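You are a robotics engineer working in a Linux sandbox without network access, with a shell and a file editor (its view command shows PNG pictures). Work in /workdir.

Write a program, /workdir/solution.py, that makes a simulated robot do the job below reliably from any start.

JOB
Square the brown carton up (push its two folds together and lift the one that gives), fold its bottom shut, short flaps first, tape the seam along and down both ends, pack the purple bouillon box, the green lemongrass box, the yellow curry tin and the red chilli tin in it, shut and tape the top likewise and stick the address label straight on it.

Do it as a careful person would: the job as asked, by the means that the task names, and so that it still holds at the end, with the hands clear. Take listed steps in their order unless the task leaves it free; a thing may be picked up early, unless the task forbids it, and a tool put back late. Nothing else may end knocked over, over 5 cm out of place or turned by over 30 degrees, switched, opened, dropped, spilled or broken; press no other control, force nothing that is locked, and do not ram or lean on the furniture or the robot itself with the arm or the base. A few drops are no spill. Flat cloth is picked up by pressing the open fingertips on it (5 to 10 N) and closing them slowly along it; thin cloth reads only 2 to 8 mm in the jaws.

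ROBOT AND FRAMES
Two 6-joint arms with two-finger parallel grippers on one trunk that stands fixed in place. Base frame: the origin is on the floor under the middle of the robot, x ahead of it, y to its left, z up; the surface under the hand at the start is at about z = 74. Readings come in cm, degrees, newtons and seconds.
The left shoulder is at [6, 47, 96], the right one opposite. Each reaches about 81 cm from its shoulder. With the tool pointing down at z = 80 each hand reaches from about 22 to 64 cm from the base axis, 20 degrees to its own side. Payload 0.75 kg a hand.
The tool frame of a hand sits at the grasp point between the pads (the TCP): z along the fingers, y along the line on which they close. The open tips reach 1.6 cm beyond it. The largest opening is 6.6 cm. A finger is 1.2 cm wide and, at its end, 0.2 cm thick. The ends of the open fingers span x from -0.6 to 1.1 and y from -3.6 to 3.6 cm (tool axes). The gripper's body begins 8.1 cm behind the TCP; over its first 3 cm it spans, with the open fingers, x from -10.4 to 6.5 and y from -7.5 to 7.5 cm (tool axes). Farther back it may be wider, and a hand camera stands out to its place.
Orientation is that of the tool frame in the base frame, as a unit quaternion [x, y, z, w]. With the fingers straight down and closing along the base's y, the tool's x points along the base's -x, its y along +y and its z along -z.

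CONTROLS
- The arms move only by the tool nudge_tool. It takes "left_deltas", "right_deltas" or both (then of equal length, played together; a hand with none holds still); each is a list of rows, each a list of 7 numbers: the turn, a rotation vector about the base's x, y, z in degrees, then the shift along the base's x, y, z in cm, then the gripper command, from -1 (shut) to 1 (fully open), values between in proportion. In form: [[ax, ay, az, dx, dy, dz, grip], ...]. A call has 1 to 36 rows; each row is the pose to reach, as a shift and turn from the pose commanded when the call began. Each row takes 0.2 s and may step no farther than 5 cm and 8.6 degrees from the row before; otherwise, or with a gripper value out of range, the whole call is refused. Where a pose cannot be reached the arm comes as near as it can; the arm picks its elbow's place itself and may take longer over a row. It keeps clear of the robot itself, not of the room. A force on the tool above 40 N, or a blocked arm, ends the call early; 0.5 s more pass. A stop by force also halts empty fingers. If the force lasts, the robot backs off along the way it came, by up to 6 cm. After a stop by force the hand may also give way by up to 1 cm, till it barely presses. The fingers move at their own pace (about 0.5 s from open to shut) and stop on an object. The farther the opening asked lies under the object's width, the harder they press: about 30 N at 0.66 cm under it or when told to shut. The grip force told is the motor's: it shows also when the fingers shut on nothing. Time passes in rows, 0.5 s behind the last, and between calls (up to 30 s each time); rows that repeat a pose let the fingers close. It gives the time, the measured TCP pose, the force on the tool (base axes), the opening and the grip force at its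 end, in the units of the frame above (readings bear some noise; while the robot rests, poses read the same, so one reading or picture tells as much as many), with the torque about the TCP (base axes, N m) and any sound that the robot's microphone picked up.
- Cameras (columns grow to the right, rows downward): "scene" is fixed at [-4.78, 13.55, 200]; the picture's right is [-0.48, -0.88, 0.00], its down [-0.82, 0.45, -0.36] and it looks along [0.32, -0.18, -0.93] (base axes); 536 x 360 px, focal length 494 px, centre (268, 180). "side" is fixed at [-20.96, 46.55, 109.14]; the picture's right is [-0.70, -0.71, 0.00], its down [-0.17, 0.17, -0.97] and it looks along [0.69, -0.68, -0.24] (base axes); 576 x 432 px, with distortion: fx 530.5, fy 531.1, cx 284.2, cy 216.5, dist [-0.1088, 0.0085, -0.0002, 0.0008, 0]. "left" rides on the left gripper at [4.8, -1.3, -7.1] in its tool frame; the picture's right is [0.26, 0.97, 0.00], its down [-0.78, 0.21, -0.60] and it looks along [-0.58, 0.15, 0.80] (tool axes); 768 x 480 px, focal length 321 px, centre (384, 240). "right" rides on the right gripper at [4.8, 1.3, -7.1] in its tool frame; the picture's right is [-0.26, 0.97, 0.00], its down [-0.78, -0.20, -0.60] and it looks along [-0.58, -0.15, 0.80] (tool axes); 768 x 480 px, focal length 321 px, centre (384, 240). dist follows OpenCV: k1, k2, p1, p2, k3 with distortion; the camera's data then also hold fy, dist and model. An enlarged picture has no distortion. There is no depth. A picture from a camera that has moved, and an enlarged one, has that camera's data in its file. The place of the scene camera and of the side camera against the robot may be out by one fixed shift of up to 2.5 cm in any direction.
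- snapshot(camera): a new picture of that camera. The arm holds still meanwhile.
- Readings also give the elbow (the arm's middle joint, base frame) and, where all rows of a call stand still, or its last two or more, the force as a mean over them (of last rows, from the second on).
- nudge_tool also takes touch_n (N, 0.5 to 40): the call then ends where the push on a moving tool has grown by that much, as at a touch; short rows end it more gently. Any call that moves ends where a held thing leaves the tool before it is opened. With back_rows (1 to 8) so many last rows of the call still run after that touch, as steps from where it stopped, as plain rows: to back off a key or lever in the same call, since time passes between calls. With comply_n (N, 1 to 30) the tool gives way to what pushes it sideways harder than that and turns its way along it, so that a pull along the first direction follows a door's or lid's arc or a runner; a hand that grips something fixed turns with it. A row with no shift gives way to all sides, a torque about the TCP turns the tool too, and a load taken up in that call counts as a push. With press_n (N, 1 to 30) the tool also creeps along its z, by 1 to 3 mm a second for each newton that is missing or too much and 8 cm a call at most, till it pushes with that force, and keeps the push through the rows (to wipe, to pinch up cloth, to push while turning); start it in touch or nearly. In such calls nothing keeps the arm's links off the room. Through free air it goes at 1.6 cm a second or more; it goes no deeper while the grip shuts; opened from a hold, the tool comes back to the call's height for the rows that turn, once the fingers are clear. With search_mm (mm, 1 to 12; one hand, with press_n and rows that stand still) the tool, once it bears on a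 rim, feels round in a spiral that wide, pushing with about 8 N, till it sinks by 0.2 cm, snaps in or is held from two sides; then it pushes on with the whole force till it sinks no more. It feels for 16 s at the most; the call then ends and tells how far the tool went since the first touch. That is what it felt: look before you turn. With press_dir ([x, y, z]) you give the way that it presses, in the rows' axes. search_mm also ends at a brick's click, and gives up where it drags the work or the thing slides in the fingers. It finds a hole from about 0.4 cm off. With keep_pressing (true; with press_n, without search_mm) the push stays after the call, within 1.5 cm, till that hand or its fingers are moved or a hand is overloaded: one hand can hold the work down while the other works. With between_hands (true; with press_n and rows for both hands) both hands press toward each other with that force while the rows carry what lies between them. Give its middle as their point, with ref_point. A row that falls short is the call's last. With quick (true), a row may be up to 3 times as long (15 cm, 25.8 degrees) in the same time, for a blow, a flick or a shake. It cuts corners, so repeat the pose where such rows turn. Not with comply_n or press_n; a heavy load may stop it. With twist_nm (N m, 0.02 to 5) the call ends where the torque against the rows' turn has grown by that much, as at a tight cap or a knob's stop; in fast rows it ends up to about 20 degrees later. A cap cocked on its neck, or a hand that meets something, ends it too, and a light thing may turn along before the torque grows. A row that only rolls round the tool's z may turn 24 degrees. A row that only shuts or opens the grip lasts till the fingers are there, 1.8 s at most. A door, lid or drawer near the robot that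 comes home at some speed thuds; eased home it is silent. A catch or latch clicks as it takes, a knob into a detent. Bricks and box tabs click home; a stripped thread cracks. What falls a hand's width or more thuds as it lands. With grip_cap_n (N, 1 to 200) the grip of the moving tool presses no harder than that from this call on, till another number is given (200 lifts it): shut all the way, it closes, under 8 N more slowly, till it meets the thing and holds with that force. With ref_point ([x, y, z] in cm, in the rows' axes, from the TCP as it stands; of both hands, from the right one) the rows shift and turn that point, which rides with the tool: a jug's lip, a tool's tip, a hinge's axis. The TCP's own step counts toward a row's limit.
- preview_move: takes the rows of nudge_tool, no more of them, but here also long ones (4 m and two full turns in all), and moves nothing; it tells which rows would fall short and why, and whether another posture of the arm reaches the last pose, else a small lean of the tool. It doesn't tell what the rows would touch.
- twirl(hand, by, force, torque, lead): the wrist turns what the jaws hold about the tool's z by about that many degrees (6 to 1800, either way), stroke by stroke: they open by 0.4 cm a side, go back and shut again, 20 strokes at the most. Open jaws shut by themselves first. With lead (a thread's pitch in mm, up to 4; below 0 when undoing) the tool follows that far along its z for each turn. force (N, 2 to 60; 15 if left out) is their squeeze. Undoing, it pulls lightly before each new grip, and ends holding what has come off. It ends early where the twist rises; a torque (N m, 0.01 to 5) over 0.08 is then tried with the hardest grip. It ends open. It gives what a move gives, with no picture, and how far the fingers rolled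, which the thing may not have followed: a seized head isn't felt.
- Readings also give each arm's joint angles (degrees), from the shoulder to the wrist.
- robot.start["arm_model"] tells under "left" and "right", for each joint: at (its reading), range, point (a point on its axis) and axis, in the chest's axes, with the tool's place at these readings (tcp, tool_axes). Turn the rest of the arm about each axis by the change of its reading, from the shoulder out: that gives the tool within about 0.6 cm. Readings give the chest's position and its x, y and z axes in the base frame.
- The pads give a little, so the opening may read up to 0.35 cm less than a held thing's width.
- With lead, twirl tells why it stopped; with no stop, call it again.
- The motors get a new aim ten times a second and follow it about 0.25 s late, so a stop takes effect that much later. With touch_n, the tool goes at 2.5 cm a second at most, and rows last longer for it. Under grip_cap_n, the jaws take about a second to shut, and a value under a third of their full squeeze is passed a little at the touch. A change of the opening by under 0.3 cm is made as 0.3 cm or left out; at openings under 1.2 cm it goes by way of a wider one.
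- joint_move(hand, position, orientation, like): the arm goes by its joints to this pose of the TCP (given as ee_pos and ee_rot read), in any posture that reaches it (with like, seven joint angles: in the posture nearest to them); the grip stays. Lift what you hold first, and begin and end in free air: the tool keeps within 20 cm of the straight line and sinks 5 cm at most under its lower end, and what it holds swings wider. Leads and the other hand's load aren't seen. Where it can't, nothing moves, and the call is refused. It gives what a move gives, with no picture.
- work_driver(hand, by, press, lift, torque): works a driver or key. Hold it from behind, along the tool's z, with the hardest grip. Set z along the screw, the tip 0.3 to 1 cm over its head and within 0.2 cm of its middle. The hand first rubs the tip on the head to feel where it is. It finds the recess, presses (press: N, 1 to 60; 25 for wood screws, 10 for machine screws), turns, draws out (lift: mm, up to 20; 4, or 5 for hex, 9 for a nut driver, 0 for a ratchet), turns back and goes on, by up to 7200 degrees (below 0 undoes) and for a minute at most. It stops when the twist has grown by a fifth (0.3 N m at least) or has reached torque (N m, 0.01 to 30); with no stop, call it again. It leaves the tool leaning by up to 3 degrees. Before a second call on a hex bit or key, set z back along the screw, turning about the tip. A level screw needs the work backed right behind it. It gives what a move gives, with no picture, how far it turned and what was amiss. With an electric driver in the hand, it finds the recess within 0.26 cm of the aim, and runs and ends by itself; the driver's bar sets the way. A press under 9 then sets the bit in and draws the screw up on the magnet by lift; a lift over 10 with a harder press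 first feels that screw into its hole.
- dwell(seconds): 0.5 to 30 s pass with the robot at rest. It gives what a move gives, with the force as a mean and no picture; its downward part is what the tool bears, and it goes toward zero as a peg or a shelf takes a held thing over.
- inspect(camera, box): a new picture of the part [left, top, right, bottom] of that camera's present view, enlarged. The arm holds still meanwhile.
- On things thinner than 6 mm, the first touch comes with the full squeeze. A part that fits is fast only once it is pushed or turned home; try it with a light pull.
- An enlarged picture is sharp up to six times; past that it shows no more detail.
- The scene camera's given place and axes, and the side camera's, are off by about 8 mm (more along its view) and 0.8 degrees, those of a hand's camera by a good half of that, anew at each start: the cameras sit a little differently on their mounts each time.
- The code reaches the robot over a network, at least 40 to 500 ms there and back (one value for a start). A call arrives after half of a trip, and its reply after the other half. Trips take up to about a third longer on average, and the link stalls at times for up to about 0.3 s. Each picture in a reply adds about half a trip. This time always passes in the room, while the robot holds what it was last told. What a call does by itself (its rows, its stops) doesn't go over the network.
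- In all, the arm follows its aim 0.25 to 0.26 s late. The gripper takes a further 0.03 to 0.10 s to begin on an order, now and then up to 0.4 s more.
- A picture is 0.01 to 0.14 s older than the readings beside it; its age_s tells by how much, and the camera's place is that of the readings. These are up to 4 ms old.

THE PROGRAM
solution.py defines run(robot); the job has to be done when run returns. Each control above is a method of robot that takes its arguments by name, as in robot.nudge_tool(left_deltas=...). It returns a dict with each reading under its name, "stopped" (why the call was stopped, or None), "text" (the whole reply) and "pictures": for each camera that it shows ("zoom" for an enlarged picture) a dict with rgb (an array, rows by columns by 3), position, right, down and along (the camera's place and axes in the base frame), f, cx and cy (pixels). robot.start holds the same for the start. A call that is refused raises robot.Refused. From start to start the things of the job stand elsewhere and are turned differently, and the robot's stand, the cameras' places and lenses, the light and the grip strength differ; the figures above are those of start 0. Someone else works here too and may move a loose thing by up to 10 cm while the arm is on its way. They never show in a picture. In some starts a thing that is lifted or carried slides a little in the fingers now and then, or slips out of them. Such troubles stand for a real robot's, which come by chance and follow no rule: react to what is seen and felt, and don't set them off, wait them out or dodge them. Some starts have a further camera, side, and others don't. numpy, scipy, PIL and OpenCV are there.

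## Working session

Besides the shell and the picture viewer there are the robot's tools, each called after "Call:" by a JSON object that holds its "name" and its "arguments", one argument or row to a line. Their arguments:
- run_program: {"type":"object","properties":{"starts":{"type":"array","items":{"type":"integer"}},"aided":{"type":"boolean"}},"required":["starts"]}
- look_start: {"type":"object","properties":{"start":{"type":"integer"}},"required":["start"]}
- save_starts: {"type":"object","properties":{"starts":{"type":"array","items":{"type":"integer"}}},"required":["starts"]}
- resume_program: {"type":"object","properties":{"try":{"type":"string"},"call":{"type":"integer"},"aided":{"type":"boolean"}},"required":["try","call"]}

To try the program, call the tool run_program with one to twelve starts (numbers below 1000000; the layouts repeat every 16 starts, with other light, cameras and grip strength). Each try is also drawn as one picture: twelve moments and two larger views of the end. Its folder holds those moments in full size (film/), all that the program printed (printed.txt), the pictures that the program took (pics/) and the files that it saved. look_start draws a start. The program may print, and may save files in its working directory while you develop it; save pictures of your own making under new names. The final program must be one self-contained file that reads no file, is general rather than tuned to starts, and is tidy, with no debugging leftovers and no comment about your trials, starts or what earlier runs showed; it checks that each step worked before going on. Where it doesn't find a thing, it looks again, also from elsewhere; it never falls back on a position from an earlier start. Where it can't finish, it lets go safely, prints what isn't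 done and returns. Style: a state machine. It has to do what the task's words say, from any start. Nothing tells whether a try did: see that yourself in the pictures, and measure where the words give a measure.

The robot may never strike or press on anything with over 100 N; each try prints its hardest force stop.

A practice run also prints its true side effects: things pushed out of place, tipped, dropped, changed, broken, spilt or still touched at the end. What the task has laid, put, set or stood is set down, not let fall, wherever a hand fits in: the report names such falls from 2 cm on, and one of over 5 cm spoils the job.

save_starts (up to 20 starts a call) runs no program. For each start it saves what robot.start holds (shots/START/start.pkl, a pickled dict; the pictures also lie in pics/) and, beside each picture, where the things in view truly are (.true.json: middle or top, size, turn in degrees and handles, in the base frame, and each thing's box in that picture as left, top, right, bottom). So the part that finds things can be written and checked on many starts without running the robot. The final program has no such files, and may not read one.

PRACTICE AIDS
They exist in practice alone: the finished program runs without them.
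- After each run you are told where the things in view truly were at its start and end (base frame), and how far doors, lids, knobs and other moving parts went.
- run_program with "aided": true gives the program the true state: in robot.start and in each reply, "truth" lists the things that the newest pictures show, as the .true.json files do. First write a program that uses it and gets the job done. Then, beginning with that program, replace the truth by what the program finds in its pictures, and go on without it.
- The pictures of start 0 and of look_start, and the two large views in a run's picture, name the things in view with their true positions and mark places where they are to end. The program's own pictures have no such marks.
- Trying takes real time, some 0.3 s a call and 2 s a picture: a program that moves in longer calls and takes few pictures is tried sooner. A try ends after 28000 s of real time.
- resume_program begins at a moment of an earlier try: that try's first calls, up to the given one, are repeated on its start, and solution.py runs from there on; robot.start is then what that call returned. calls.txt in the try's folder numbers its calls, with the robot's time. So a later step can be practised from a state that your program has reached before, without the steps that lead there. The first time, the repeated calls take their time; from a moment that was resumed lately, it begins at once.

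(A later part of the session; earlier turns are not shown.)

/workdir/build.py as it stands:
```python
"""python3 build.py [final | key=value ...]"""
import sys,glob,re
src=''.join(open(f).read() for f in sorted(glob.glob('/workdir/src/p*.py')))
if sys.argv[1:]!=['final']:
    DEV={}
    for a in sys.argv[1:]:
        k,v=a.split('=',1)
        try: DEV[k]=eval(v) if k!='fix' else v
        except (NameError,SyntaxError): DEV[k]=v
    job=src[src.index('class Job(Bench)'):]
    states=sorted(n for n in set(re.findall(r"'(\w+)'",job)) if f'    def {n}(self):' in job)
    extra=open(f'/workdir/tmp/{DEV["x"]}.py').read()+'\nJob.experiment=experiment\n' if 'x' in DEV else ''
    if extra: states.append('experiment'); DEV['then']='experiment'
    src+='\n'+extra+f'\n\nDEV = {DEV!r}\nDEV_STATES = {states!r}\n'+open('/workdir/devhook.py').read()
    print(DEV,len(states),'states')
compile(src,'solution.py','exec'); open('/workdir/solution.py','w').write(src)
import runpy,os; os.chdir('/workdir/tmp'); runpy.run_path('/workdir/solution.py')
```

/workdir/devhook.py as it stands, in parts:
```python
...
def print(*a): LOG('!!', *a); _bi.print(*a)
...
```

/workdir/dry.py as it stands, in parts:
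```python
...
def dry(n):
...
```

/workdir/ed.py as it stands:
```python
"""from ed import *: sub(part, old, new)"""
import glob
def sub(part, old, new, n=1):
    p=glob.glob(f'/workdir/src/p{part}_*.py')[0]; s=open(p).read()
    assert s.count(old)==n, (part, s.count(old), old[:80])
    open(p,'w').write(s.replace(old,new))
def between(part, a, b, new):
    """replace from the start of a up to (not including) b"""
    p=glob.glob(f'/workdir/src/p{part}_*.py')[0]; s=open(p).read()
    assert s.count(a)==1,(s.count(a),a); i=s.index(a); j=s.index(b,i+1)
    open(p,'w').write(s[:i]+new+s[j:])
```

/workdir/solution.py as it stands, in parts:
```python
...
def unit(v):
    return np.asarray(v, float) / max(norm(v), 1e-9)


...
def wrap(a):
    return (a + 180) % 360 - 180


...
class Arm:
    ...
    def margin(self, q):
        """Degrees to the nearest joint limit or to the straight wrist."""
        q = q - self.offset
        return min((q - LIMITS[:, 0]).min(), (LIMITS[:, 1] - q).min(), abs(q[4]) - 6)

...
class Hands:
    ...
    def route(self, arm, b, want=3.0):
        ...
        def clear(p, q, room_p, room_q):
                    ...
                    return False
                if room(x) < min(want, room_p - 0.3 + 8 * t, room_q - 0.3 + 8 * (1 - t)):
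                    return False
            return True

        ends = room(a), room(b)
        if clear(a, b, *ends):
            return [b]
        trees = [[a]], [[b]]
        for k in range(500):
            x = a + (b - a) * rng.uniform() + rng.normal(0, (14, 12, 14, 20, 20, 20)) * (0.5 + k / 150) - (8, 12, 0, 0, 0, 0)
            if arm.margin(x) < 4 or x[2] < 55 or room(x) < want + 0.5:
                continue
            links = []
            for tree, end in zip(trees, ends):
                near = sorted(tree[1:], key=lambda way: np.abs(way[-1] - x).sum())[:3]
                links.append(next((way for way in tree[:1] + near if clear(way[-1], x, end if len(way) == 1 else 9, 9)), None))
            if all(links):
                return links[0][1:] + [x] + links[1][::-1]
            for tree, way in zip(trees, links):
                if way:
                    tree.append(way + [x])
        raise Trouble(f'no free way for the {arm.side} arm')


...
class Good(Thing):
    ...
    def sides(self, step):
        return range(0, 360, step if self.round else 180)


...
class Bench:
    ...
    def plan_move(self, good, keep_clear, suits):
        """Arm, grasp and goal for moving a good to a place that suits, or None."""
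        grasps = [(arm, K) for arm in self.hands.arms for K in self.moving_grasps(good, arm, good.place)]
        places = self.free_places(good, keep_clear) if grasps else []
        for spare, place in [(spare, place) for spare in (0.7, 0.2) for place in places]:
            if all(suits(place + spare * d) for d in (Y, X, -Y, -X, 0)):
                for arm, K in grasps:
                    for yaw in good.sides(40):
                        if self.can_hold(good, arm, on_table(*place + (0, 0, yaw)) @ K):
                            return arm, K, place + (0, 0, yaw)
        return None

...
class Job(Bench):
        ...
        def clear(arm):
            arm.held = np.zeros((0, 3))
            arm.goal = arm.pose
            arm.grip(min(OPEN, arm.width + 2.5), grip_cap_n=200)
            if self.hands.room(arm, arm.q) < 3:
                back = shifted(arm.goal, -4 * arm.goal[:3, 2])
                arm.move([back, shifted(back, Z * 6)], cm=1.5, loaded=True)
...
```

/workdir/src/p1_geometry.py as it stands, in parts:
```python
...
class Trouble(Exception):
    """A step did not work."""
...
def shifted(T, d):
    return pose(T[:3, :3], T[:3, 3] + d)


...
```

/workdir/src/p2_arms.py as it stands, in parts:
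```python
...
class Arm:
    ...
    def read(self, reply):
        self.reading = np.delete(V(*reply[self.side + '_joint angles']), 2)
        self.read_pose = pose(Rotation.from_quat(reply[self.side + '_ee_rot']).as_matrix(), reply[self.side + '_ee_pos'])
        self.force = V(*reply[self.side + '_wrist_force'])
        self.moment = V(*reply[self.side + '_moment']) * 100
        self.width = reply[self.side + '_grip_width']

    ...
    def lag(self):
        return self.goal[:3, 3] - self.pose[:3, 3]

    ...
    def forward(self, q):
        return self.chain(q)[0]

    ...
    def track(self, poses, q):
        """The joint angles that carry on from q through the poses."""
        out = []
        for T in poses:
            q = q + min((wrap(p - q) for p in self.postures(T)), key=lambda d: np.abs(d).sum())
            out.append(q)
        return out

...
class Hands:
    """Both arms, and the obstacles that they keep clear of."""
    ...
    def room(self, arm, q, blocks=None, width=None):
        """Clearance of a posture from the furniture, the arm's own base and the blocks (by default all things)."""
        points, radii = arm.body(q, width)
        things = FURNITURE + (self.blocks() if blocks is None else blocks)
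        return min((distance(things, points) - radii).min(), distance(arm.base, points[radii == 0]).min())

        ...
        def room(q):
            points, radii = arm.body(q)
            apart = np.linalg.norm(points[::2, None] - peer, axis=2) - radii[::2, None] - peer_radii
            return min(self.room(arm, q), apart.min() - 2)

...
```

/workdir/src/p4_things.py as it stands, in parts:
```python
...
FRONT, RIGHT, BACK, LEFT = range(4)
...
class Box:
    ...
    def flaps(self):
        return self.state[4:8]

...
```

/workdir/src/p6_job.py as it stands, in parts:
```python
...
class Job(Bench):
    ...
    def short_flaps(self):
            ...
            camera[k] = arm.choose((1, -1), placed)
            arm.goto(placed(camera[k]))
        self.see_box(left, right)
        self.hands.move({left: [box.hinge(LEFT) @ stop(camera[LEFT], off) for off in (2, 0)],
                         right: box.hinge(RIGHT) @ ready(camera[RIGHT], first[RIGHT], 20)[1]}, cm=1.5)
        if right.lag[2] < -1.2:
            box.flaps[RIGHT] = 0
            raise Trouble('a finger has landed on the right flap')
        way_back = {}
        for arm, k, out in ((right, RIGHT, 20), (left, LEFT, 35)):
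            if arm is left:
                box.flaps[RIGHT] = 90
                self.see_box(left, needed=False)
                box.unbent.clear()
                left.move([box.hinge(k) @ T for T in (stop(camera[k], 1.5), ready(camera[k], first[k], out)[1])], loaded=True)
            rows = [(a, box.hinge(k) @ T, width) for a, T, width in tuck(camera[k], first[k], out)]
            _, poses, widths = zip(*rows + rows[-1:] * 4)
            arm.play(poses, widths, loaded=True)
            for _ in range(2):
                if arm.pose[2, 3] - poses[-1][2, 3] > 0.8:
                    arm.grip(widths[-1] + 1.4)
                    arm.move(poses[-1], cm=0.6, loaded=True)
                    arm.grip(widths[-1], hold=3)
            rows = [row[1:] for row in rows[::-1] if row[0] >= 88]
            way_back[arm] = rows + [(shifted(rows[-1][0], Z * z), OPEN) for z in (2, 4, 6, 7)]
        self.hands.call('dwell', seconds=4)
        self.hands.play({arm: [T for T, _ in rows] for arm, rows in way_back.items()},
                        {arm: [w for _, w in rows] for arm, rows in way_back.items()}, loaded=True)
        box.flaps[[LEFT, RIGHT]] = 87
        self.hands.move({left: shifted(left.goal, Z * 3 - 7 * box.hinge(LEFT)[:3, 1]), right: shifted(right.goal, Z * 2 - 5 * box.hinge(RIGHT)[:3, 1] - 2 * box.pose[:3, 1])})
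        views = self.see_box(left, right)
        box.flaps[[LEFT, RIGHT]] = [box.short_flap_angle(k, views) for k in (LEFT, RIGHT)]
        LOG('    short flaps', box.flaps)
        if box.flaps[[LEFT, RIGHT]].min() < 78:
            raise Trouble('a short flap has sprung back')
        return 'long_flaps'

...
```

```bash
cd /workdir && python3 - <<'EOF'
from ed import *
sub(6,"""        way_back = {}
""","""        way_back, blocked = {}, False
""")
sub(6,"""            rows = [row[1:] for row in rows[::-1] if row[0] >= 88]
""","""            blocked |= arm.lag[2] < -2.2
            rows = [row[1:] for row in rows[::-1] if row[0] >= 88]
""")
sub(6,"""        if box.flaps[[LEFT, RIGHT]].min() < 78:
            raise Trouble('a short flap has sprung back')""","""        if blocked or box.flaps[[LEFT, RIGHT]].min() < 78:
            raise Trouble('a short flap does not stay down')""")
EOF
cat dry.py | tail -30; grep -h "short_flaps:15[45][0-9] nudge" runs/100_start4[0146]/log.txt | cut -c1-110 | head -30
```

```text
def dry(n):
    rb=Mock(n); L=LAY[n]; J=rb.job=Job(rb); W={g.name:L[g.name] for g in J.goods}
    W['carton']=V(*FLAT[n]) if n in FLAT else L['brown carton']; W['tape gun']=V(*GUN[n]) if n in GUN else L['gun?']; W['address label']=L['address label']+(0,0,90); W['address label'][2]=(W['address label'][2]+90)%180-90
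    def pic(arm=None): rb.pics+=1; return Pic(arm)
    J.eyes.hand=pic; J.eyes.scene=lambda *a: pic(); J.eyes.calibrate=lambda *a: True; J.see_gun=lambda w: None; lib.coverage=lambda *a: 1.0; Box.fit=lambda *a,**k: True; Box.short_flap_angle=lambda *a: 90; Job.check_shut=lambda s: None; lib.LOG=lambda *a: None
    def seek(t,view,region=None):
        if region: return place_of(J.box.pose@pose(p=(0,3.3*t.row,0))) if view.arm else None
        return (W[t.name] if t.place is None or t is J.flat else t.place).copy()
    def fit(t,views,place,*a): t.place=V(*place); return True
    Thing.seek,Thing.fit=seek,fit; ev=[]; sp=J.scoop_place; mg=J.move_good
    def scoop(): r=sp(); J.target=r[0]; return r
    def moved(g,arm,K,p): ev.append(f'{g.name.split()[1][:4]}{arm.side[0].upper()}{g.place[:2].round().astype(int)}>{p[:2].round().astype(int)}'); mg(g,arm,K,p)
    def feel(a,d,most):
        if 'make_room' in where()[0]: ev.append(f'drag{W["carton"].round().astype(int)}>{J.target.round().astype(int)}'); W['carton']=J.target
        a.shift(d*1.0); return a.pose
    J.scoop_place,J.move_good,Arm.feel=scoop,moved,feel; Arm.learn=lambda *a: None
    for a in J.hands.arms: a.slack*=0
    t0=time.time(); state='survey'; k=0
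    try:
        while state and k<60 and state!=os.environ.get("STOP"): last=state; state=getattr(J,state)(); k+=1
    except Trouble as e: ev.append(f'TROUBLE in {last}: {e} '+str([f'{f.name}:{f.lineno}' for f in __import__('traceback').extract_tb(e.__traceback__)][1:]))
    dry.job=J
    return f'{n} cpu {time.time()-t0:.0f} calls {rb.n} sim {rb.t:.0f} pics {rb.pics} '+' '.join(ev),{k:round(float(v),1) for k,v in rb.notes.items()}
if __name__=='__main__':
    from multiprocessing import Pool
    ns=[int(a) for a in sys.argv[1:]] or range(16); allnotes={}
    for n,(line,notes) in zip(ns,Pool(min(8,os.cpu_count())).map(dry,ns,1) if len(ns)>1 else map(dry,ns)):
        print(line)
        for k,v in notes.items(): allnotes.setdefault(k,[]).append((v,n))
    for k,v in allnotes.items(): print('  ',*k,len(v),sorted(v)[:3])
148 215s short_flaps:1546 nudge R25 tip[48.8 -21.1 87.4] lag[-0.5 -0.1 -0.8] a1 F[-4 -2 4] w2.37
151 217s short_flaps:1543 nudge L5 tip[27.5 -4.8 94.4] lag[0.2 0 0.3] a0 F[1 -0 -6] w6.59
152 224s short_flaps:1546 nudge L28 tip[31.9 -9 86.8] lag[-0.1 0.1 -0.2] a1 F[4 -7 0] w2.46
154 232s short_flaps:1555 nudge L15 tip[32.8 -10.2 97.3] lag[0.2 0.1 0.3] a0 F[-6 13 -3] w6.59 R15 tip[47.5 -1
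155 233s short_flaps:1558 nudge L4 tip[28 -5.1 100.3] lag[0.1 -0 0.3] a1 F[6 -13 2] w6.59 R4 tip[49.5 -25.1 10
174 255s short_flaps:1546 nudge R25 tip[48.1 -21.3 87.3] lag[-0.2 -0.1 -0.7] a1 F[-1 -1 6] w2.20
177 257s short_flaps:1543 nudge L5 tip[27.3 -5.4 94.7] lag[-0.1 0.1 0 ] a0 F[0 -1 -5] w6.60
178 264s short_flaps:1546 nudge L28 tip[31.1 -9.7 86.9] lag[0.1 0.2 -0.3] a1 F[7 -14 1] w2.35
180 272s short_flaps:1555 nudge L15 tip[32.5 -10.8 97.4] lag[-0 0.1 0.2] a0 F[-6 14 -4] w6.60 R15 tip[46.7 -20
181 274s short_flaps:1558 nudge L4 tip[27.6 -5.6 100.2] lag[-0 -0.1 0.3] a1 F[5 -12 3] w6.60 R4 tip[49 -25.3 9
575 848s short_flaps:1546 nudge R25 tip[48.3 -21.3 79.6] lag[-0.1 -0.1 -0.3] a1 F[-7 -3 5] w2.17
578 850s short_flaps:1543 nudge L5 tip[29.8 -1.9 87.5] lag[0 -0.2 -0.1] a0 F[-0 -0 -6] w6.55
579 856s short_flaps:1546 nudge L28 tip[34 -6.7 79.8] lag[-0.2 0.2 -0.5] a1 F[6 -15 -1] w2.35
581 864s short_flaps:1555 nudge L15 tip[34.9 -7.6 89.8] lag[0 -0 0.4] a0 F[0 -2 -4] w6.60 R15 tip[47 -20.1 90.
582 866s short_flaps:1558 nudge L4 tip[30.1 -2.5 93.2] lag[0.1 -0 0.1] a0 F[4 -12 -1] w6.60 R4 tip[49 -25.2 92
217 288s short_flaps:1546 nudge R25 tip[47.6 -20.8 87 ] lag[-0 -0.1 -0.3] a0 F[-7 -2 3] w2.23
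220 290s short_flaps:1543 nudge L5 tip[26.3 -4.4 95 ] lag[-0 -0.1 -0.3] a0 F[0 -2 -4] w6.55
221 296s short_flaps:1546 nudge L28 tip[30.6 -9.1 87.4] lag[-0.1 0.4 -0.7] a1 F[6 -11 1] w2.38
223 304s short_flaps:1555 nudge L15 tip[31.7 -10 96.8] lag[-0 0.1 0.9] a1 F[-1 5 -2] w6.58 R15 tip[46.5 -19.8 
224 306s short_flaps:1558 nudge L4 tip[26.7 -4.9 100.7] lag[-0 -0.1 -0.1] a0 F[6 -11 1] w6.58 R4 tip[48.6 -24.
203 341s short_flaps:1546 nudge R25 tip[48.1 -21.6 86.3] lag[0 0.2 0.4] a1 F[-0 -0 5] w2.40
206 344s short_flaps:1543 nudge L5 tip[28.2 -4.1 95 ] lag[0 -0 -0.3] a0 F[-0 0 -5] w6.60
207 351s short_flaps:1546 nudge L28 tip[32.1 -8.9 87.7] lag[-0.1 0.3 -1.1] a2 F[6 -11 3] w2.36
208 352s short_flaps:1549 nudge L2 tip[32.1 -8.8 87.7] lag[-0 0.3 -1 ] a2 F[5 -10 3] w3.80
209 354s short_flaps:1550 nudge L2 tip[32.1 -8.8 87.7] lag[-0 0.3 -1 ] a1 F[3 -10 2] w3.80
210 356s short_flaps:1551 nudge L4 tip[32 -8.6 87.6] lag[0 0.1 -0.9] a1 F[-1 2 -1] w2.40
211 357s short_flaps:1549 nudge L2 tip[32 -8.6 87.6] lag[0 0 -0.9] a1 F[1 -2 0] w3.84
212 358s short_flaps:1550 nudge L2 tip[32 -8.6 87.6] lag[0 0 -0.9] a1 F[0 -2 -1] w3.84
213 360s short_flaps:1551 nudge L4 tip[32.1 -8.6 87.6] lag[0 0 -0.9] a1 F[-0 -2 0] w2.44
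215 369s short_flaps:1555 nudge L15 tip[33 -10 97.5] lag[0.2 0.2 0 ] a0 F[-6 12 -4] w6.60 R15 tip[46.8 -20 96.
```

```bash
cd /workdir && sed -i 's/def pic(arm=None): rb.pics/def pic(arm=None,**k): rb.pics/' dry.py && (python3 dry.py > tmp/dry16.txt 2>&1; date; cat tmp/dry16.txt | cut -c1-330)
```

```text
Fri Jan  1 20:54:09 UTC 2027
0 cpu 7 calls 173 sim 409 pics 85 currL[45  2]>[44  8] chilL[36  2]>[36  4] drag[ 40 -17 -94]>[ 46 -17 -90] TROUBLE in tape: the tape did not stick to the right wall ['tape:519', 'hear:506']
1 cpu 8 calls 154 sim 370 pics 78 currL[43  3]>[45  4] drag[ 33 -18 -98]>[ 48 -11 -98] TROUBLE in tape: the tape did not stick to the right wall ['tape:519', 'hear:506']
2 cpu 4 calls 140 sim 342 pics 71 drag[ 42 -13 -96]>[ 48 -13 -96] TROUBLE in tape: the tape did not stick to the right wall ['tape:519', 'hear:506']
3 cpu 10 calls 153 sim 369 pics 78 chilR[56 -2]>[46  9] drag[ 37  -7 -88]>[ 46  -7 -88] TROUBLE in tape: the tape did not stick to the right wall ['tape:519', 'hear:506']
4 cpu 5 calls 138 sim 335 pics 71 drag[ 38  -7 -80]>[ 44  -7 -80] TROUBLE in tape: the tape did not stick to the right wall ['tape:519', 'hear:506']
5 cpu 9 calls 155 sim 366 pics 78 chilR[ 57 -12]>[36  3] drag[ 37 -12 -80]>[ 45 -11 -80] TROUBLE in tape: the tape did not stick to the right wall ['tape:519', 'hear:506']
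6 cpu 4 calls 136 sim 331 pics 71 drag[  38   -5 -102]>[ 47  -6 -94] TROUBLE in tape: the tape did not stick to the right wall ['tape:519', 'hear:506']
7 cpu 11 calls 166 sim 394 pics 85 bouiR[27 -8]>[29  2] currL[42  2]>[44  4] drag[  49  -18 -107]>[  49  -16 -103] TROUBLE in tape: the tape did not stick to the right wall ['tape:519', 'hear:506']
8 cpu 5 calls 134 sim 328 pics 62 TROUBLE in tape: the tape did not stick to the right wall ['tape:519', 'hear:506']
9 cpu 9 calls 149 sim 365 pics 69 bouiL[27 -9]>[28 18] TROUBLE in tape: the tape did not stick to the right wall ['tape:519', 'hear:506']
10 cpu 7 calls 156 sim 373 pics 78 currL[51  2]>[48  4] drag[ 33 -17 -61]>[ 44 -15 -77] TROUBLE in tape: the tape did not stick to the right wall ['tape:519', 'hear:506']
11 cpu 3 calls 137 sim 330 pics 71 drag[ 37 -10 -75]>[ 45  -9 -79] TROUBLE in tape: the tape did not stick to the right wall ['tape:519', 'hear:506']
12 cpu 6 calls 152 sim 366 pics 78 currL[43  3]>[42  4] drag[  45  -17 -100]>[ 47 -17 -96] TROUBLE in tape: the tape did not stick to the right wall ['tape:519', 'hear:506']
13 cpu 17 calls 168 sim 394 pics 85 bouiL[34 -1]>[47  4] currL[44 -6]>[30  2] drag[ 43 -24 -82]>[ 44 -18 -82] TROUBLE in tape: the tape did not stick to the right wall ['tape:519', 'hear:506']
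14 cpu 8 calls 153 sim 366 pics 78 currL[50  4]>[50  6] drag[  46  -15 -107]>[ 48 -15 -99] TROUBLE in tape: the tape did not stick to the right wall ['tape:519', 'hear:506']
15 cpu 4 calls 140 sim 342 pics 71 drag[  46   -9 -102]>[ 48 -10 -98] TROUBLE in tape: the tape did not stick to the right wall ['tape:519', 'hear:506']
   stand_up:215 right near keepout 8 [(0.0, 9), (0.1, 12), (0.2, 0)]
   stand_up:217 right near keepout 4 [(0.2, 8), (0.2, 9), (0.3, 0)]
   square:264 right margin q2 16 [(-9.7, 0), (-9.7, 1), (-9.7, 2)]
   square:265 right margin q2 16 [(-9.7, 0), (-9.7, 1), (-9.7, 2)]
   long_flaps:408 hands apart 16 [(1.2, 0), (1.2, 1), (1.2, 2)]
   long_flaps:411 hands apart 16 [(1.4, 0), (1.4, 1), (1.4, 2)]
   fetch_gun:450 right near keepout 7 [(-6.1, 13), (-2.8, 12), (-1.6, 14)]
   stand_up:222 hands apart 5 [(1.2, 9), (1.4, 15), (1.5, 6)]
   stand_up:214 right near keepout 1 [(0.3, 9)]
   fetch_gun:451 right near keepout 3 [(-4.6, 13), (-1.0, 12), (0.2, 14)]
   fetch_gun:457 right near keepout 2 [(-3.5, 13), (-0.3, 12)]
```

```bash
cd /workdir && sed -n '263,265p' src/p6_job.py; grep -n "stopped\|'text'" dry.py | head -5; grep -h "square:145[0-2] nudge\|square:14[34][0-9] nudge R" runs/100_start4[0146]/log.txt | cut -c1-150 | head
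```

```text
        down = on_table(*self.work) @ pose(p=(-2, 6.8, 0))
        self.hands.move({left: shifted(left.goal, V(-3, 14, 4)), right: held(down)}, cm=1.5, loaded=True)
        right.grip(4)
25:    def reply(s): s.n+=1; return dict(s.r,stopped=None,text='snap rip')
107 139s square:1446 nudge R9 tip[40.6 -12.7 101.7] lag[0 0 0.5] a1 F[8 8 1] w0.26
133 180s square:1446 nudge R12 tip[40.6 -12.7 102.2] lag[0.1 0 0.4] a1 F[-8 -9 -6] w0.25
174 209s square:1446 nudge R12 tip[40.6 -12.6 102.4] lag[0.1 -0 0.2] a0 F[-8 -9 -6] w0.23
150 235s square:1446 nudge R12 tip[40.4 -12.6 101.9] lag[0.3 -0.1 0.6] a1 F[-10 -11 -6] w0.24
```

```bash
cd /workdir && sed -i "s/stopped=None,text='snap rip'/stopped=None,text='',heard='snap rip'/" dry.py; grep -h "square:146[3-6] nudge" runs/100_*/log.txt | cut -c1-260 | sed 's/ L[0-9]* tip.* R/ R/' | head -24; grep -h -A3 "square:1468\|see_box:1064<square" runs/100_*/log.txt | grep "fit\|truth" | cut -c1-130
```

```text
162 236s square:1463 nudge R11 tip[44.6 -8.9 95.8] lag[-0.7 0.9 -0.3] a1 F[-2 -6 5] w0.27
163 237s square:1464 nudge R2 tip[43.9 -8.2 95.2] lag[-0.1 0.2 0.3] a0 F[-6 -5 -0] w3.95
164 239s square:1465 nudge R6 tip[43.5 -8.7 101.8] lag[-0.1 0.3 0.4] a1 F[9 9 2] w3.95
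119 172s square:1463 nudge R11 tip[43.9 -8.2 95.2] lag[-0.1 0.2 -0.1] a0 F[-7 -6 -0] w0.26
120 174s square:1464 nudge R2 tip[43.9 -8.2 95.5] lag[-0.1 0.2 -0.4] a0 F[2 2 1] w4.05
121 176s square:1465 nudge R6 tip[43.3 -8.8 102.3] lag[0.2 0.4 -0.1] a0 F[8 8 4] w4.05
145 213s square:1463 nudge R11 tip[43.8 -8.2 95.7] lag[0.1 0.2 -0.1] a1 F[-5 -5 -1] w0.25
146 214s square:1464 nudge R2 tip[43.7 -8.1 95.4] lag[0.1 0.1 0.3] a0 F[2 3 2] w4.05
147 216s square:1465 nudge R6 tip[43.4 -8.4 102 ] lag[0.1 0.1 0.2] a0 F[9 9 2] w4.05
137 206s square:1463 nudge R11 tip[44.2 -8.3 95.5] lag[-0.4 0.3 -0.1] a1 F[4 3 8] w0.23
138 207s square:1464 nudge R2 tip[44 -8.1 95.3] lag[-0.1 0.1 0.2] a0 F[-4 -4 0] w4.06
139 209s square:1465 nudge R6 tip[43.7 -8.4 101.9] lag[-0.3 0 0.3] a0 F[10 9 2] w4.06
186 241s square:1463 nudge R11 tip[44 -8.4 95.7] lag[-0.2 0.4 -0.2] a0 F[-2 -4 4] w0.23
187 243s square:1464 nudge R2 tip[44 -8.4 95.7] lag[-0.2 0.4 -0.2] a0 F[1 1 1] w4.03
188 244s square:1465 nudge R6 tip[43.5 -8.5 101.7] lag[0 0.2 0.4] a1 F[9 9 2] w4.03
162 271s square:1463 nudge R11 tip[44.7 -8.8 96.2] lag[-0.8 0.8 -0.7] a1 F[-1 -5 12] w0.24
163 272s square:1464 nudge R2 tip[43.8 -8 95.3] lag[0 0 0.2] a0 F[-1 -0 3] w3.96
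164 274s square:1465 nudge R6 tip[43.4 -8.5 101.4] lag[0.1 0.1 0.8] a1 F[8 9 3] w3.96
136 196s square:1463 nudge R11 tip[44 -8.3 95.6] lag[-0.2 0.3 -0.1] a1 F[-6 -8 2] w0.24
137 198s square:1464 nudge R2 tip[44.1 -8.4 94.8] lag[-0.3 0.4 0.7] a0 F[9 10 1] w4.05
138 200s square:1465 nudge R6 tip[43.5 -8.3 101.8] lag[-0 -0 0.4] a1 F[10 10 4] w4.05
    fit 168_047 card share 0.92 n 237 x[39.1 -15.8 -44.9 87.6 -0.6 0.6 -5.6 1.9 1. -2.4 1.5 0.5] sd 0.09
      truth front[34. -20.9 86.6] yaw -45.0 tilt 90 
    fit 125_034 card share 0.81 n 229 x[39.8 -15.1 -44.5 88.6 -0. 0.2 -7.5 2.8 3.9 1.2 1.3 -0.1] sd 0.09
      truth front[34.2 -20.4 86.6] yaw -45.0 tilt 90 
    fit 151_040 card share 0.72 n 355 x[39.8 -15. -45.3 89.3 -3.8 -2.3 -3.8 3.1 -1.3 0.2 1.6 -1.2] sd 0.04
      truth front[33.6 -20.5 86.6] yaw -45.0 tilt 90 
    fit 143_041 card share 0.89 n 241 x[39.8 -15.9 -46.5 89.5 -2.8 0.8 -6.6 2.6 1.3 1.3 0. -0.1] sd 0.08
      truth front[34.5 -20.9 86.6] yaw -46.0 tilt 90 
    fit 192_053 card share 0.95 n 242 x[38.9 -14.9 -45.4 88.7 -0.4 1.4 -5.6 -0.6 2. -1.5 0.3 1.2] sd 0.09
      truth front[33. -19.9 86.6] yaw -45.0 tilt 90 
    fit 168_047 card share 0.84 n 194 x[39.6 -16.1 -41.6 86.6 0.4 0.9 -8.3 0.5 2.9 0.9 -0.6 -0.5] sd 0.10
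      truth front[33.8 -21.6 86.6] yaw -42.0 tilt 90 
    fit 142_041 card share 0.89 n 219 x[39.1 -14.7 -44.3 89. 0.4 6.1 -7.5 1. 0.5 2.5 2.6 -0.7] sd 0.07
      truth front[33. -19.8 86.6] yaw -44.0 tilt 90 
```

```bash
cd /workdir && (python3 dry.py > tmp/dry16.txt 2>&1; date; cat tmp/dry16.txt | cut -c1-330)
```

```text
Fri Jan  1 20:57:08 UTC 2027
multiprocessing.pool.RemoteTraceback: 
"""
Traceback (most recent call last):
  File "/workdir/dry.py", line 70, in dry
    while state and k<60 and state!=os.environ.get("STOP"): last=state; state=getattr(J,state)(); k+=1
                                                                              ~~~~~~~~~~~~~~~~^^
  File "/workdir/src/p6_job.py", line 694, in pack
    arm.move(path[0])
    ~~~~~~~~^^^^^^^^^
  File "/workdir/src/p2_arms.py", line 164, in move
    self.hands.move({self: path}, {} if jaws is None else {self: jaws}, **how)
    ~~~~~~~~~~~~~~~^^^^^^^^^^^^^^^^^^^^^^^^^^^^^^^^^^^^^^^^^^^^^^^^^^^^^^^^^^^
  File "/workdir/src/p2_arms.py", line 279, in move
    self.play({arm: path + path[-1:] * hold for arm, path in paths.items()}, jaws, **how)
    ~~~~~~~~~^^^^^^^^^^^^^^^^^^^^^^^^^^^^^^^^^^^^^^^^^^^^^^^^^^^^^^^^^^^^^^^^^^^^^^^^^^^^
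  File "/workdir/src/p2_arms.py", line 251, in play
    reply = self.call('nudge_tool', **rows, **options)
  File "/workdir/src/p2_arms.py", line 230, in call
    reply = getattr(self.robot, name)(**args)
  File "/workdir/dry.py", line 43, in nudge_tool
    d=distance(s.job.box.shell(),H.right.body(s.q['right'],s.r['right_grip_width'])[0][:-len(H.right.held)-16 or None]).min()
               ^^^^^^^^^^^^^^^
AttributeError: 'Box' object has no attribute 'shell'
"""

The above exception was the direct cause of the following exception:

Traceback (most recent call last):
  File "/workdir/dry.py", line 77, in <module>
    for n,(line,notes) in zip(ns,Pool(min(8,os.cpu_count())).map(dry,ns,1) if len(ns)>1 else map(dry,ns)):
                                 ~~~~~~~~~~~~~~~~~~~~~~~~~~~~~~~^^^^^^^^^^
AttributeError: 'Box' object has no attribute 'shell'
```

```bash
cd /workdir && sed -n 41,45p dry.py | cut -c1-220; sed -i 's/d=distance(s.job.box.shell(),H.right.body(\(.*\)).min()/d=s.job.box.room_inside(H.right.body(\1)/' dry.py; sed -n 43p dry.py; (python3 dry.py > tmp/dry16.txt 2>&1; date; cat tmp/dry16.txt | cut -c1-330)
```

```text
            if d<2: s.note('hands apart',d)
        if 'pack' in where()[0] and s.job.box:
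            d=distance(s.job.box.shell(),H.right.body(s.q['right'],s.r['right_grip_width'])[0][:-len(H.right.held)-16 or None]).min()
            if d<0.6: s.note('shell '+s.job.loose[0].name[:6],d)
        return s.reply()
            d=s.job.box.room_inside(H.right.body(s.q['right'],s.r['right_grip_width'])[0][:-len(H.right.held)-16 or None])
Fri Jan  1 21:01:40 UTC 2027
0 cpu 13 calls 240 sim 602 pics 117 currL[45  2]>[44  8] chilL[36  2]>[36  4] drag[ 40 -17 -94]>[ 46 -17 -90] bouiL[26  4]>[27  3] TROUBLE in pack: no free way for the left arm ['pack:678', 'bring_in_reach:208', 'moved:62', 'move_good:191', 'set_down:181', 'goto:216', 'travel:208', 'route:337']
1 cpu 31 calls 444 sim 1106 pics 199 currL[43  3]>[45  4] drag[ 33 -18 -98]>[ 48 -11 -98] lemoL[34 12]>[33 10] currL[45  4]>[37  6] chilL[45 14]>[40 12]
2 cpu 24 calls 435 sim 1089 pics 200 drag[ 42 -13 -96]>[ 48 -13 -96] bouiL[27 12]>[28 10] lemoL[30 23]>[29 12] currL[44 11]>[41 12] chilL[46 20]>[41 12]
3 cpu 34 calls 439 sim 1103 pics 201 chilR[56 -2]>[46  9] drag[ 37  -7 -88]>[ 46  -7 -88] bouiL[46 22]>[30  4] lemoL[32 22]>[28  9] chilL[46  9]>[40  9]
4 cpu 31 calls 434 sim 1092 pics 200 drag[ 38  -7 -80]>[ 44  -7 -80] bouiL[37 16]>[35  9] lemoL[35 27]>[29 12] currL[47 12]>[40 12] chilL[47 22]>[38 14]
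5 cpu 39 calls 272 sim 668 pics 136 chilR[ 57 -12]>[36  3] drag[ 37 -12 -80]>[ 45 -11 -80] lemoL[26 12]>[27  0] bouiL[39 12]>[32 10] lemoL[27  0]>[27  3] TROUBLE in pack: no free way for the left arm ['pack:678', 'bring_in_reach:208', 'moved:62', 'move_good:191', 'set_down:181', 'goto:216', 'travel:208', 'route:337']
6 cpu 24 calls 427 sim 1065 pics 200 drag[  38   -5 -102]>[ 47  -6 -94] bouiL[32 18]>[28 12] lemoL[45 26]>[33 10] currL[45 14]>[40 12] chilL[55  8]>[40 12]
7 cpu 31 calls 450 sim 1118 pics 206 bouiR[27 -8]>[29  2] currL[42  2]>[44  4] drag[  49  -18 -107]>[  49  -16 -103] lemoL[26 12]>[27 10] currL[44  4]>[38  6] chilL[44 13]>[41 12]
8 cpu 26 calls 429 sim 1074 pics 191 bouiL[36 14]>[35  9] lemoL[40 24]>[32 10] currL[52 16]>[41 12] chilL[52 27]>[38 14]
9 cpu 55 calls 461 sim 1140 pics 206 bouiL[27 -9]>[28 18] lemoL[29  9]>[28  2] bouiL[28 18]>[28 12] lemoL[28  2]>[28  2] currL[45  7]>[40  9] chilL[37 18]>[35 15]
10 cpu 27 calls 438 sim 1088 pics 199 currL[51  2]>[48  4] drag[ 33 -17 -61]>[ 44 -15 -77] lemoL[30 16]>[28 12] currL[48  4]>[40 12] chilL[40  4]>[37  6]
11 cpu 24 calls 426 sim 1057 pics 200 drag[ 37 -10 -75]>[ 45  -9 -79] bouiL[36  9]>[35  8] lemoL[33 20]>[29 12] currL[52 10]>[41 12] chilL[52 22]>[41 12]
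12 cpu 31 calls 436 sim 1100 pics 199 currL[43  3]>[42  4] drag[  45  -17 -100]>[ 47 -17 -96] lemoL[28 15]>[28 12] currL[42  4]>[36  6] chilL[42 13]>[40 12]
13 cpu 57 calls 466 sim 1154 pics 216 bouiL[34 -1]>[47  4] currL[44 -6]>[30  2] drag[ 43 -24 -82]>[ 44 -18 -82] lemoL[33 11]>[48 16] bouiL[47  4]>[38  8] lemoL[48 16]>[38  8] chilL[53 10]>[41 12]
14 cpu 35 calls 448 sim 1114 pics 207 currL[50  4]>[50  6] drag[  46  -15 -107]>[ 48 -15 -99] bouiL[33 18]>[30 12] lemoL[39  5]>[35  6] currL[50  6]>[41 12] chilL[55 20]>[41 12]
15 cpu 26 calls 416 sim 1051 pics 192 drag[  46   -9 -102]>[ 48 -10 -98] lemoL[35 18]>[33 10] currL[48 11]>[41 12] chilL[48 21]>[41 12]
   stand_up:215 right near keepout 8 [(0.0, 9), (0.1, 12), (0.2, 0)]
   stand_up:217 right near keepout 4 [(0.2, 8), (0.2, 9), (0.3, 0)]
   square:264 right margin q2 16 [(-9.7, 0), (-9.7, 1), (-9.7, 2)]
   square:265 right margin q2 16 [(-9.7, 0), (-9.7, 1), (-9.7, 2)]
   long_flaps:408 hands apart 16 [(1.2, 0), (1.2, 1), (1.2, 2)]
   long_flaps:411 hands apart 16 [(1.4, 0), (1.4, 1), (1.4, 2)]
   fetch_gun:450 right near keepout 7 [(-6.1, 13), (-2.8, 12), (-1.6, 14)]
   lay_gun:559 right near keepout 7 [(-5.9, 13), (-2.8, 12), (-1.6, 14)]
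   lay_gun:560 right near keepout 7 [(-4.6, 13), (-1.7, 12), (-1.0, 14)]
   stand_up:222 hands apart 5 [(1.2, 9), (1.4, 15), (1.5, 6)]
   pack:698 shell purple 15 [(-0.0, 2), (-0.0, 4), (-0.0, 5)]
   pack:698 shell green  14 [(0.2, 1), (0.2, 2), (0.2, 3)]
   stick_label:756 hands apart 14 [(0.9, 1), (0.9, 2), (0.9, 3)]
   stick_label:757 hands apart 14 [(1.0, 1), (1.0, 2), (1.0, 3)]
   tape:530 left near address label 4 [(-1.1, 2), (-0.9, 12), (-0.6, 7)]
   tape:543 left near address label 1 [(0.2, 2)]
   lay_gun:556 right margin q5 4 [(2.8, 15), (2.9, 3), (2.9, 4)]
   lay_gun:557 right margin q5 4 [(2.8, 15), (2.9, 3), (2.9, 4)]
   stand_up:214 right near keepout 1 [(0.3, 9)]
   fetch_gun:451 right near keepout 3 [(-4.6, 13), (-1.0, 12), (0.2, 14)]
   fetch_gun:457 right near keepout 2 [(-3.5, 13), (-0.3, 12)]
   lay_gun:557 right near keepout 3 [(-4.4, 13), (-1.0, 12), (0.2, 14)]
```

```bash
cd /workdir && cat > tmp/rt.py <<'EOF'
import sys; sys.argv=['x']
exec(open('dry.py').read().split("if __name__")[0])
route=Hands.route
def r2(self,arm,b,want=3.0):
    try: return route(self,arm,b,want)
    except Trouble:
        a=arm.q; print('a',a.round(),'b',b.round(),self.room(arm,a),self.room(arm,b),arm.forward(a)[:3,3],arm.forward(b)[:3,3])
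        for n,bl in self.obstacles.items(): print(n,[round(self.room(arm,q,bl),2) for q in (a,b)])
        for z in (3,6,9,12): print(z,[round(self.room(arm,arm.track([shifted(arm.forward(q),Z*z)],q)[0]),1) for q in (a,b)])
        raise
Hands.route=r2
for n in (0,5): print(dry(n)[0][-200:])
EOF
PYTHONPATH=.:$PYTHONPATH python3 tmp/rt.py
```

```text
a [ 61.  41.  74.   8.  77. 122.] b [  58.   36.   83. -164.  -62.   -9.] 1.31578317982115 2.601760350038675 [26.37  4.22 82.81] [27.41  3.09 82.81]
green lemongrass box [np.float64(2.75), np.float64(3.63)]
address label [np.float64(2.75), np.float64(3.63)]
yellow curry tin [np.float64(2.75), np.float64(3.63)]
red chilli tin [np.float64(2.75), np.float64(3.63)]
carton [np.float64(1.32), np.float64(2.6)]
tape gun [np.float64(2.75), np.float64(3.63)]
3 [np.float64(2.0), np.float64(2.8)]
6 [np.float64(2.9), np.float64(3.8)]
9 [np.float64(4.9), np.float64(4.7)]
12 [np.float64(7.5), np.float64(4.8)]
7 -90] bouiL[26  4]>[27  3] TROUBLE in pack: no free way for the left arm ['pack:678', 'bring_in_reach:208', 'moved:62', 'move_good:191', 'set_down:181', 'goto:216', 'travel:208', 'r2:5', 'route:337']
a [  61.   36.   82.   15.   55. -157.] b [  58.   36.   83. -164.  -63.   -9.] 1.9781650275782834 2.536701653636849 [27.44  0.16 83.01] [27.51  3.09 83.01]
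yellow curry tin [np.float64(2.48), np.float64(3.69)]
address label [np.float64(2.48), np.float64(3.69)]
red chilli tin [np.float64(2.48), np.float64(3.69)]
carton [np.float64(1.98), np.float64(2.54)]
tape gun [np.float64(2.48), np.float64(3.69)]
3 [np.float64(2.0), np.float64(2.8)]
6 [np.float64(2.0), np.float64(3.8)]
9 [np.float64(2.0), np.float64(4.2)]
12 [np.float64(2.0), np.float64(4.2)]
32 10] lemoL[27  0]>[27  3] TROUBLE in pack: no free way for the left arm ['pack:678', 'bring_in_reach:208', 'moved:62', 'move_good:191', 'set_down:181', 'goto:216', 'travel:208', 'r2:5', 'route:337']
```

```bash
cd /workdir && python3 - <<'EOF'
from ed import *
sub(2,"""        trees = [[a]], [[b]]
        for k in range(500):
            x = a + (b - a) * rng.uniform() + rng.normal(0, (14, 12, 14, 20, 20, 20)) * (0.5 + k / 150) - (8, 12, 0, 0, 0, 0)
""","""        trees = [[a]], [[b]]
        for tree, q, end in zip(trees, (a, b), ends):
            T = arm.forward(q)
            for z in (8, 16) * (end < want + 2):
                x = arm.track([shifted(T, (Z + unit(arm.shoulder - T[:3, 3]) / 4) * z)], q)[0]
                if arm.margin(x) > 4 and x[2] > 45 and room(x) > want and clear(q, x, end, 9):
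                    tree.append([q, x])
        for k in range(1200):
            x = a + (b - a) * rng.uniform() + rng.normal(0, (14, 12, 14, 20, 20, 20)) * (0.5 + k % 400 / 150) - (8, 12, 0, 0, 0, 0)
""")
sub(5,"""                    for yaw in good.sides(40):
""","""                    for yaw in sorted(good.sides(40), key=lambda yaw: abs(wrap(place[2] + yaw - good.place[2]))):
""")
EOF
python3 dry.py 0 5 9 13 | cut -c1-300 | head -4; python3 build.py troubles=8; wc solution.py
```

```text
{'troubles': 8} 19 states
  2131  13741 109111 solution.pymultiprocessing.pool.RemoteTraceback: 
"""
Traceback (most recent call last):
  File "/workdir/dry.py", line 70, in dry
    while state and k<60 and state!=os.environ.get("STOP"): last=state; state=getattr(J,state)(); k+=1
                                                                              ~~~~~~~~~~~~~~~~^^
  File "/workdir/src/p6_job.py", line 62, in survey
    self.park(self.left, self.right)
    ~~~~~~~~~^^^^^^^^^^^^^^^^^^^^^^^
  File "/workdir/src/p5_bench.py", line 27, in park
    arm.travel(PARKED + arm.offset)
    ~~~~~~~~~~^^^^^^^^^^^^^^^^^^^^^
  File "/workdir/src/p2_arms.py", line 208, in travel
    for x in self.hands.route(self, q):
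             ~~~~~~~~~~~~~~~~^^^^^^^^^
  File "/workdir/src/p2_arms.py", line 326, in route
    for z in (8, 16) * (end < want + 2):
             ~~~~~~~~^~~~~~~~~~~~~~~~~~
TypeError: can't multiply sequence by non-int of type 'numpy.bool'
"""

The above exception was the direct cause of the following exception:

Traceback (most recent call last):
  File "/workdir/dry.py", line 77, in <module>
    for n,(line,notes) in zip(ns,Pool(min(8,os.cpu_count())).map(dry,ns,1) if len(ns)>1 else map(dry,ns)):
                                 ~~~~~~~~~~~~~~~~~~~~~~~~~~~~~~~^^^^^^^^^^
TypeError: can't multiply sequence by non-int of type 'numpy.bool'
```

```bash
cd /workdir && python3 - <<'EOF'
from ed import *
sub(2,"for z in (8, 16) * (end < want + 2):","for z in (8, 16) if end < want + 2 else ():")
EOF
python3 dry.py 0 5 9 13 | cut -c1-300 | head -4; python3 build.py troubles=8
```

```text
0 cpu 27 calls 474 sim 1158 pics 209 currL[45  2]>[44  8] chilL[36  2]>[36  4] drag[ 40 -17 -94]>[ 46 -17 -90] bouiL[26  4]>[27  3] lemoL[31 15]>[29 12] currL[44  8]>[41 12]
5 cpu 58 calls 482 sim 1175 pics 215 chilR[ 57 -12]>[36  3] drag[ 37 -12 -80]>[ 45 -11 -80] lemoL[26 12]>[27  0] bouiL[39 12]>[32 10] lemoL[27  0]>[27  3] currL[43  4]>[41 12] chilL[36  3]>[35  4]
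9 cpu 59 calls 468 sim 1146 pics 206 bouiL[27 -9]>[28 18] lemoL[29  9]>[28  2] bouiL[28 18]>[28 12] lemoL[28  2]>[28  2] currL[45  7]>[40  9] chilL[37 18]>[35 15]
13 cpu 56 calls 469 sim 1154 pics 216 bouiL[34 -1]>[47  4] currL[44 -6]>[30  2] drag[ 43 -24 -82]>[ 44 -18 -82] lemoL[33 11]>[48 16] bouiL[47  4]>[38  8] lemoL[48 16]>[38  8] chilL[53 10]>[41 12]
{'troubles': 8} 19 states
```

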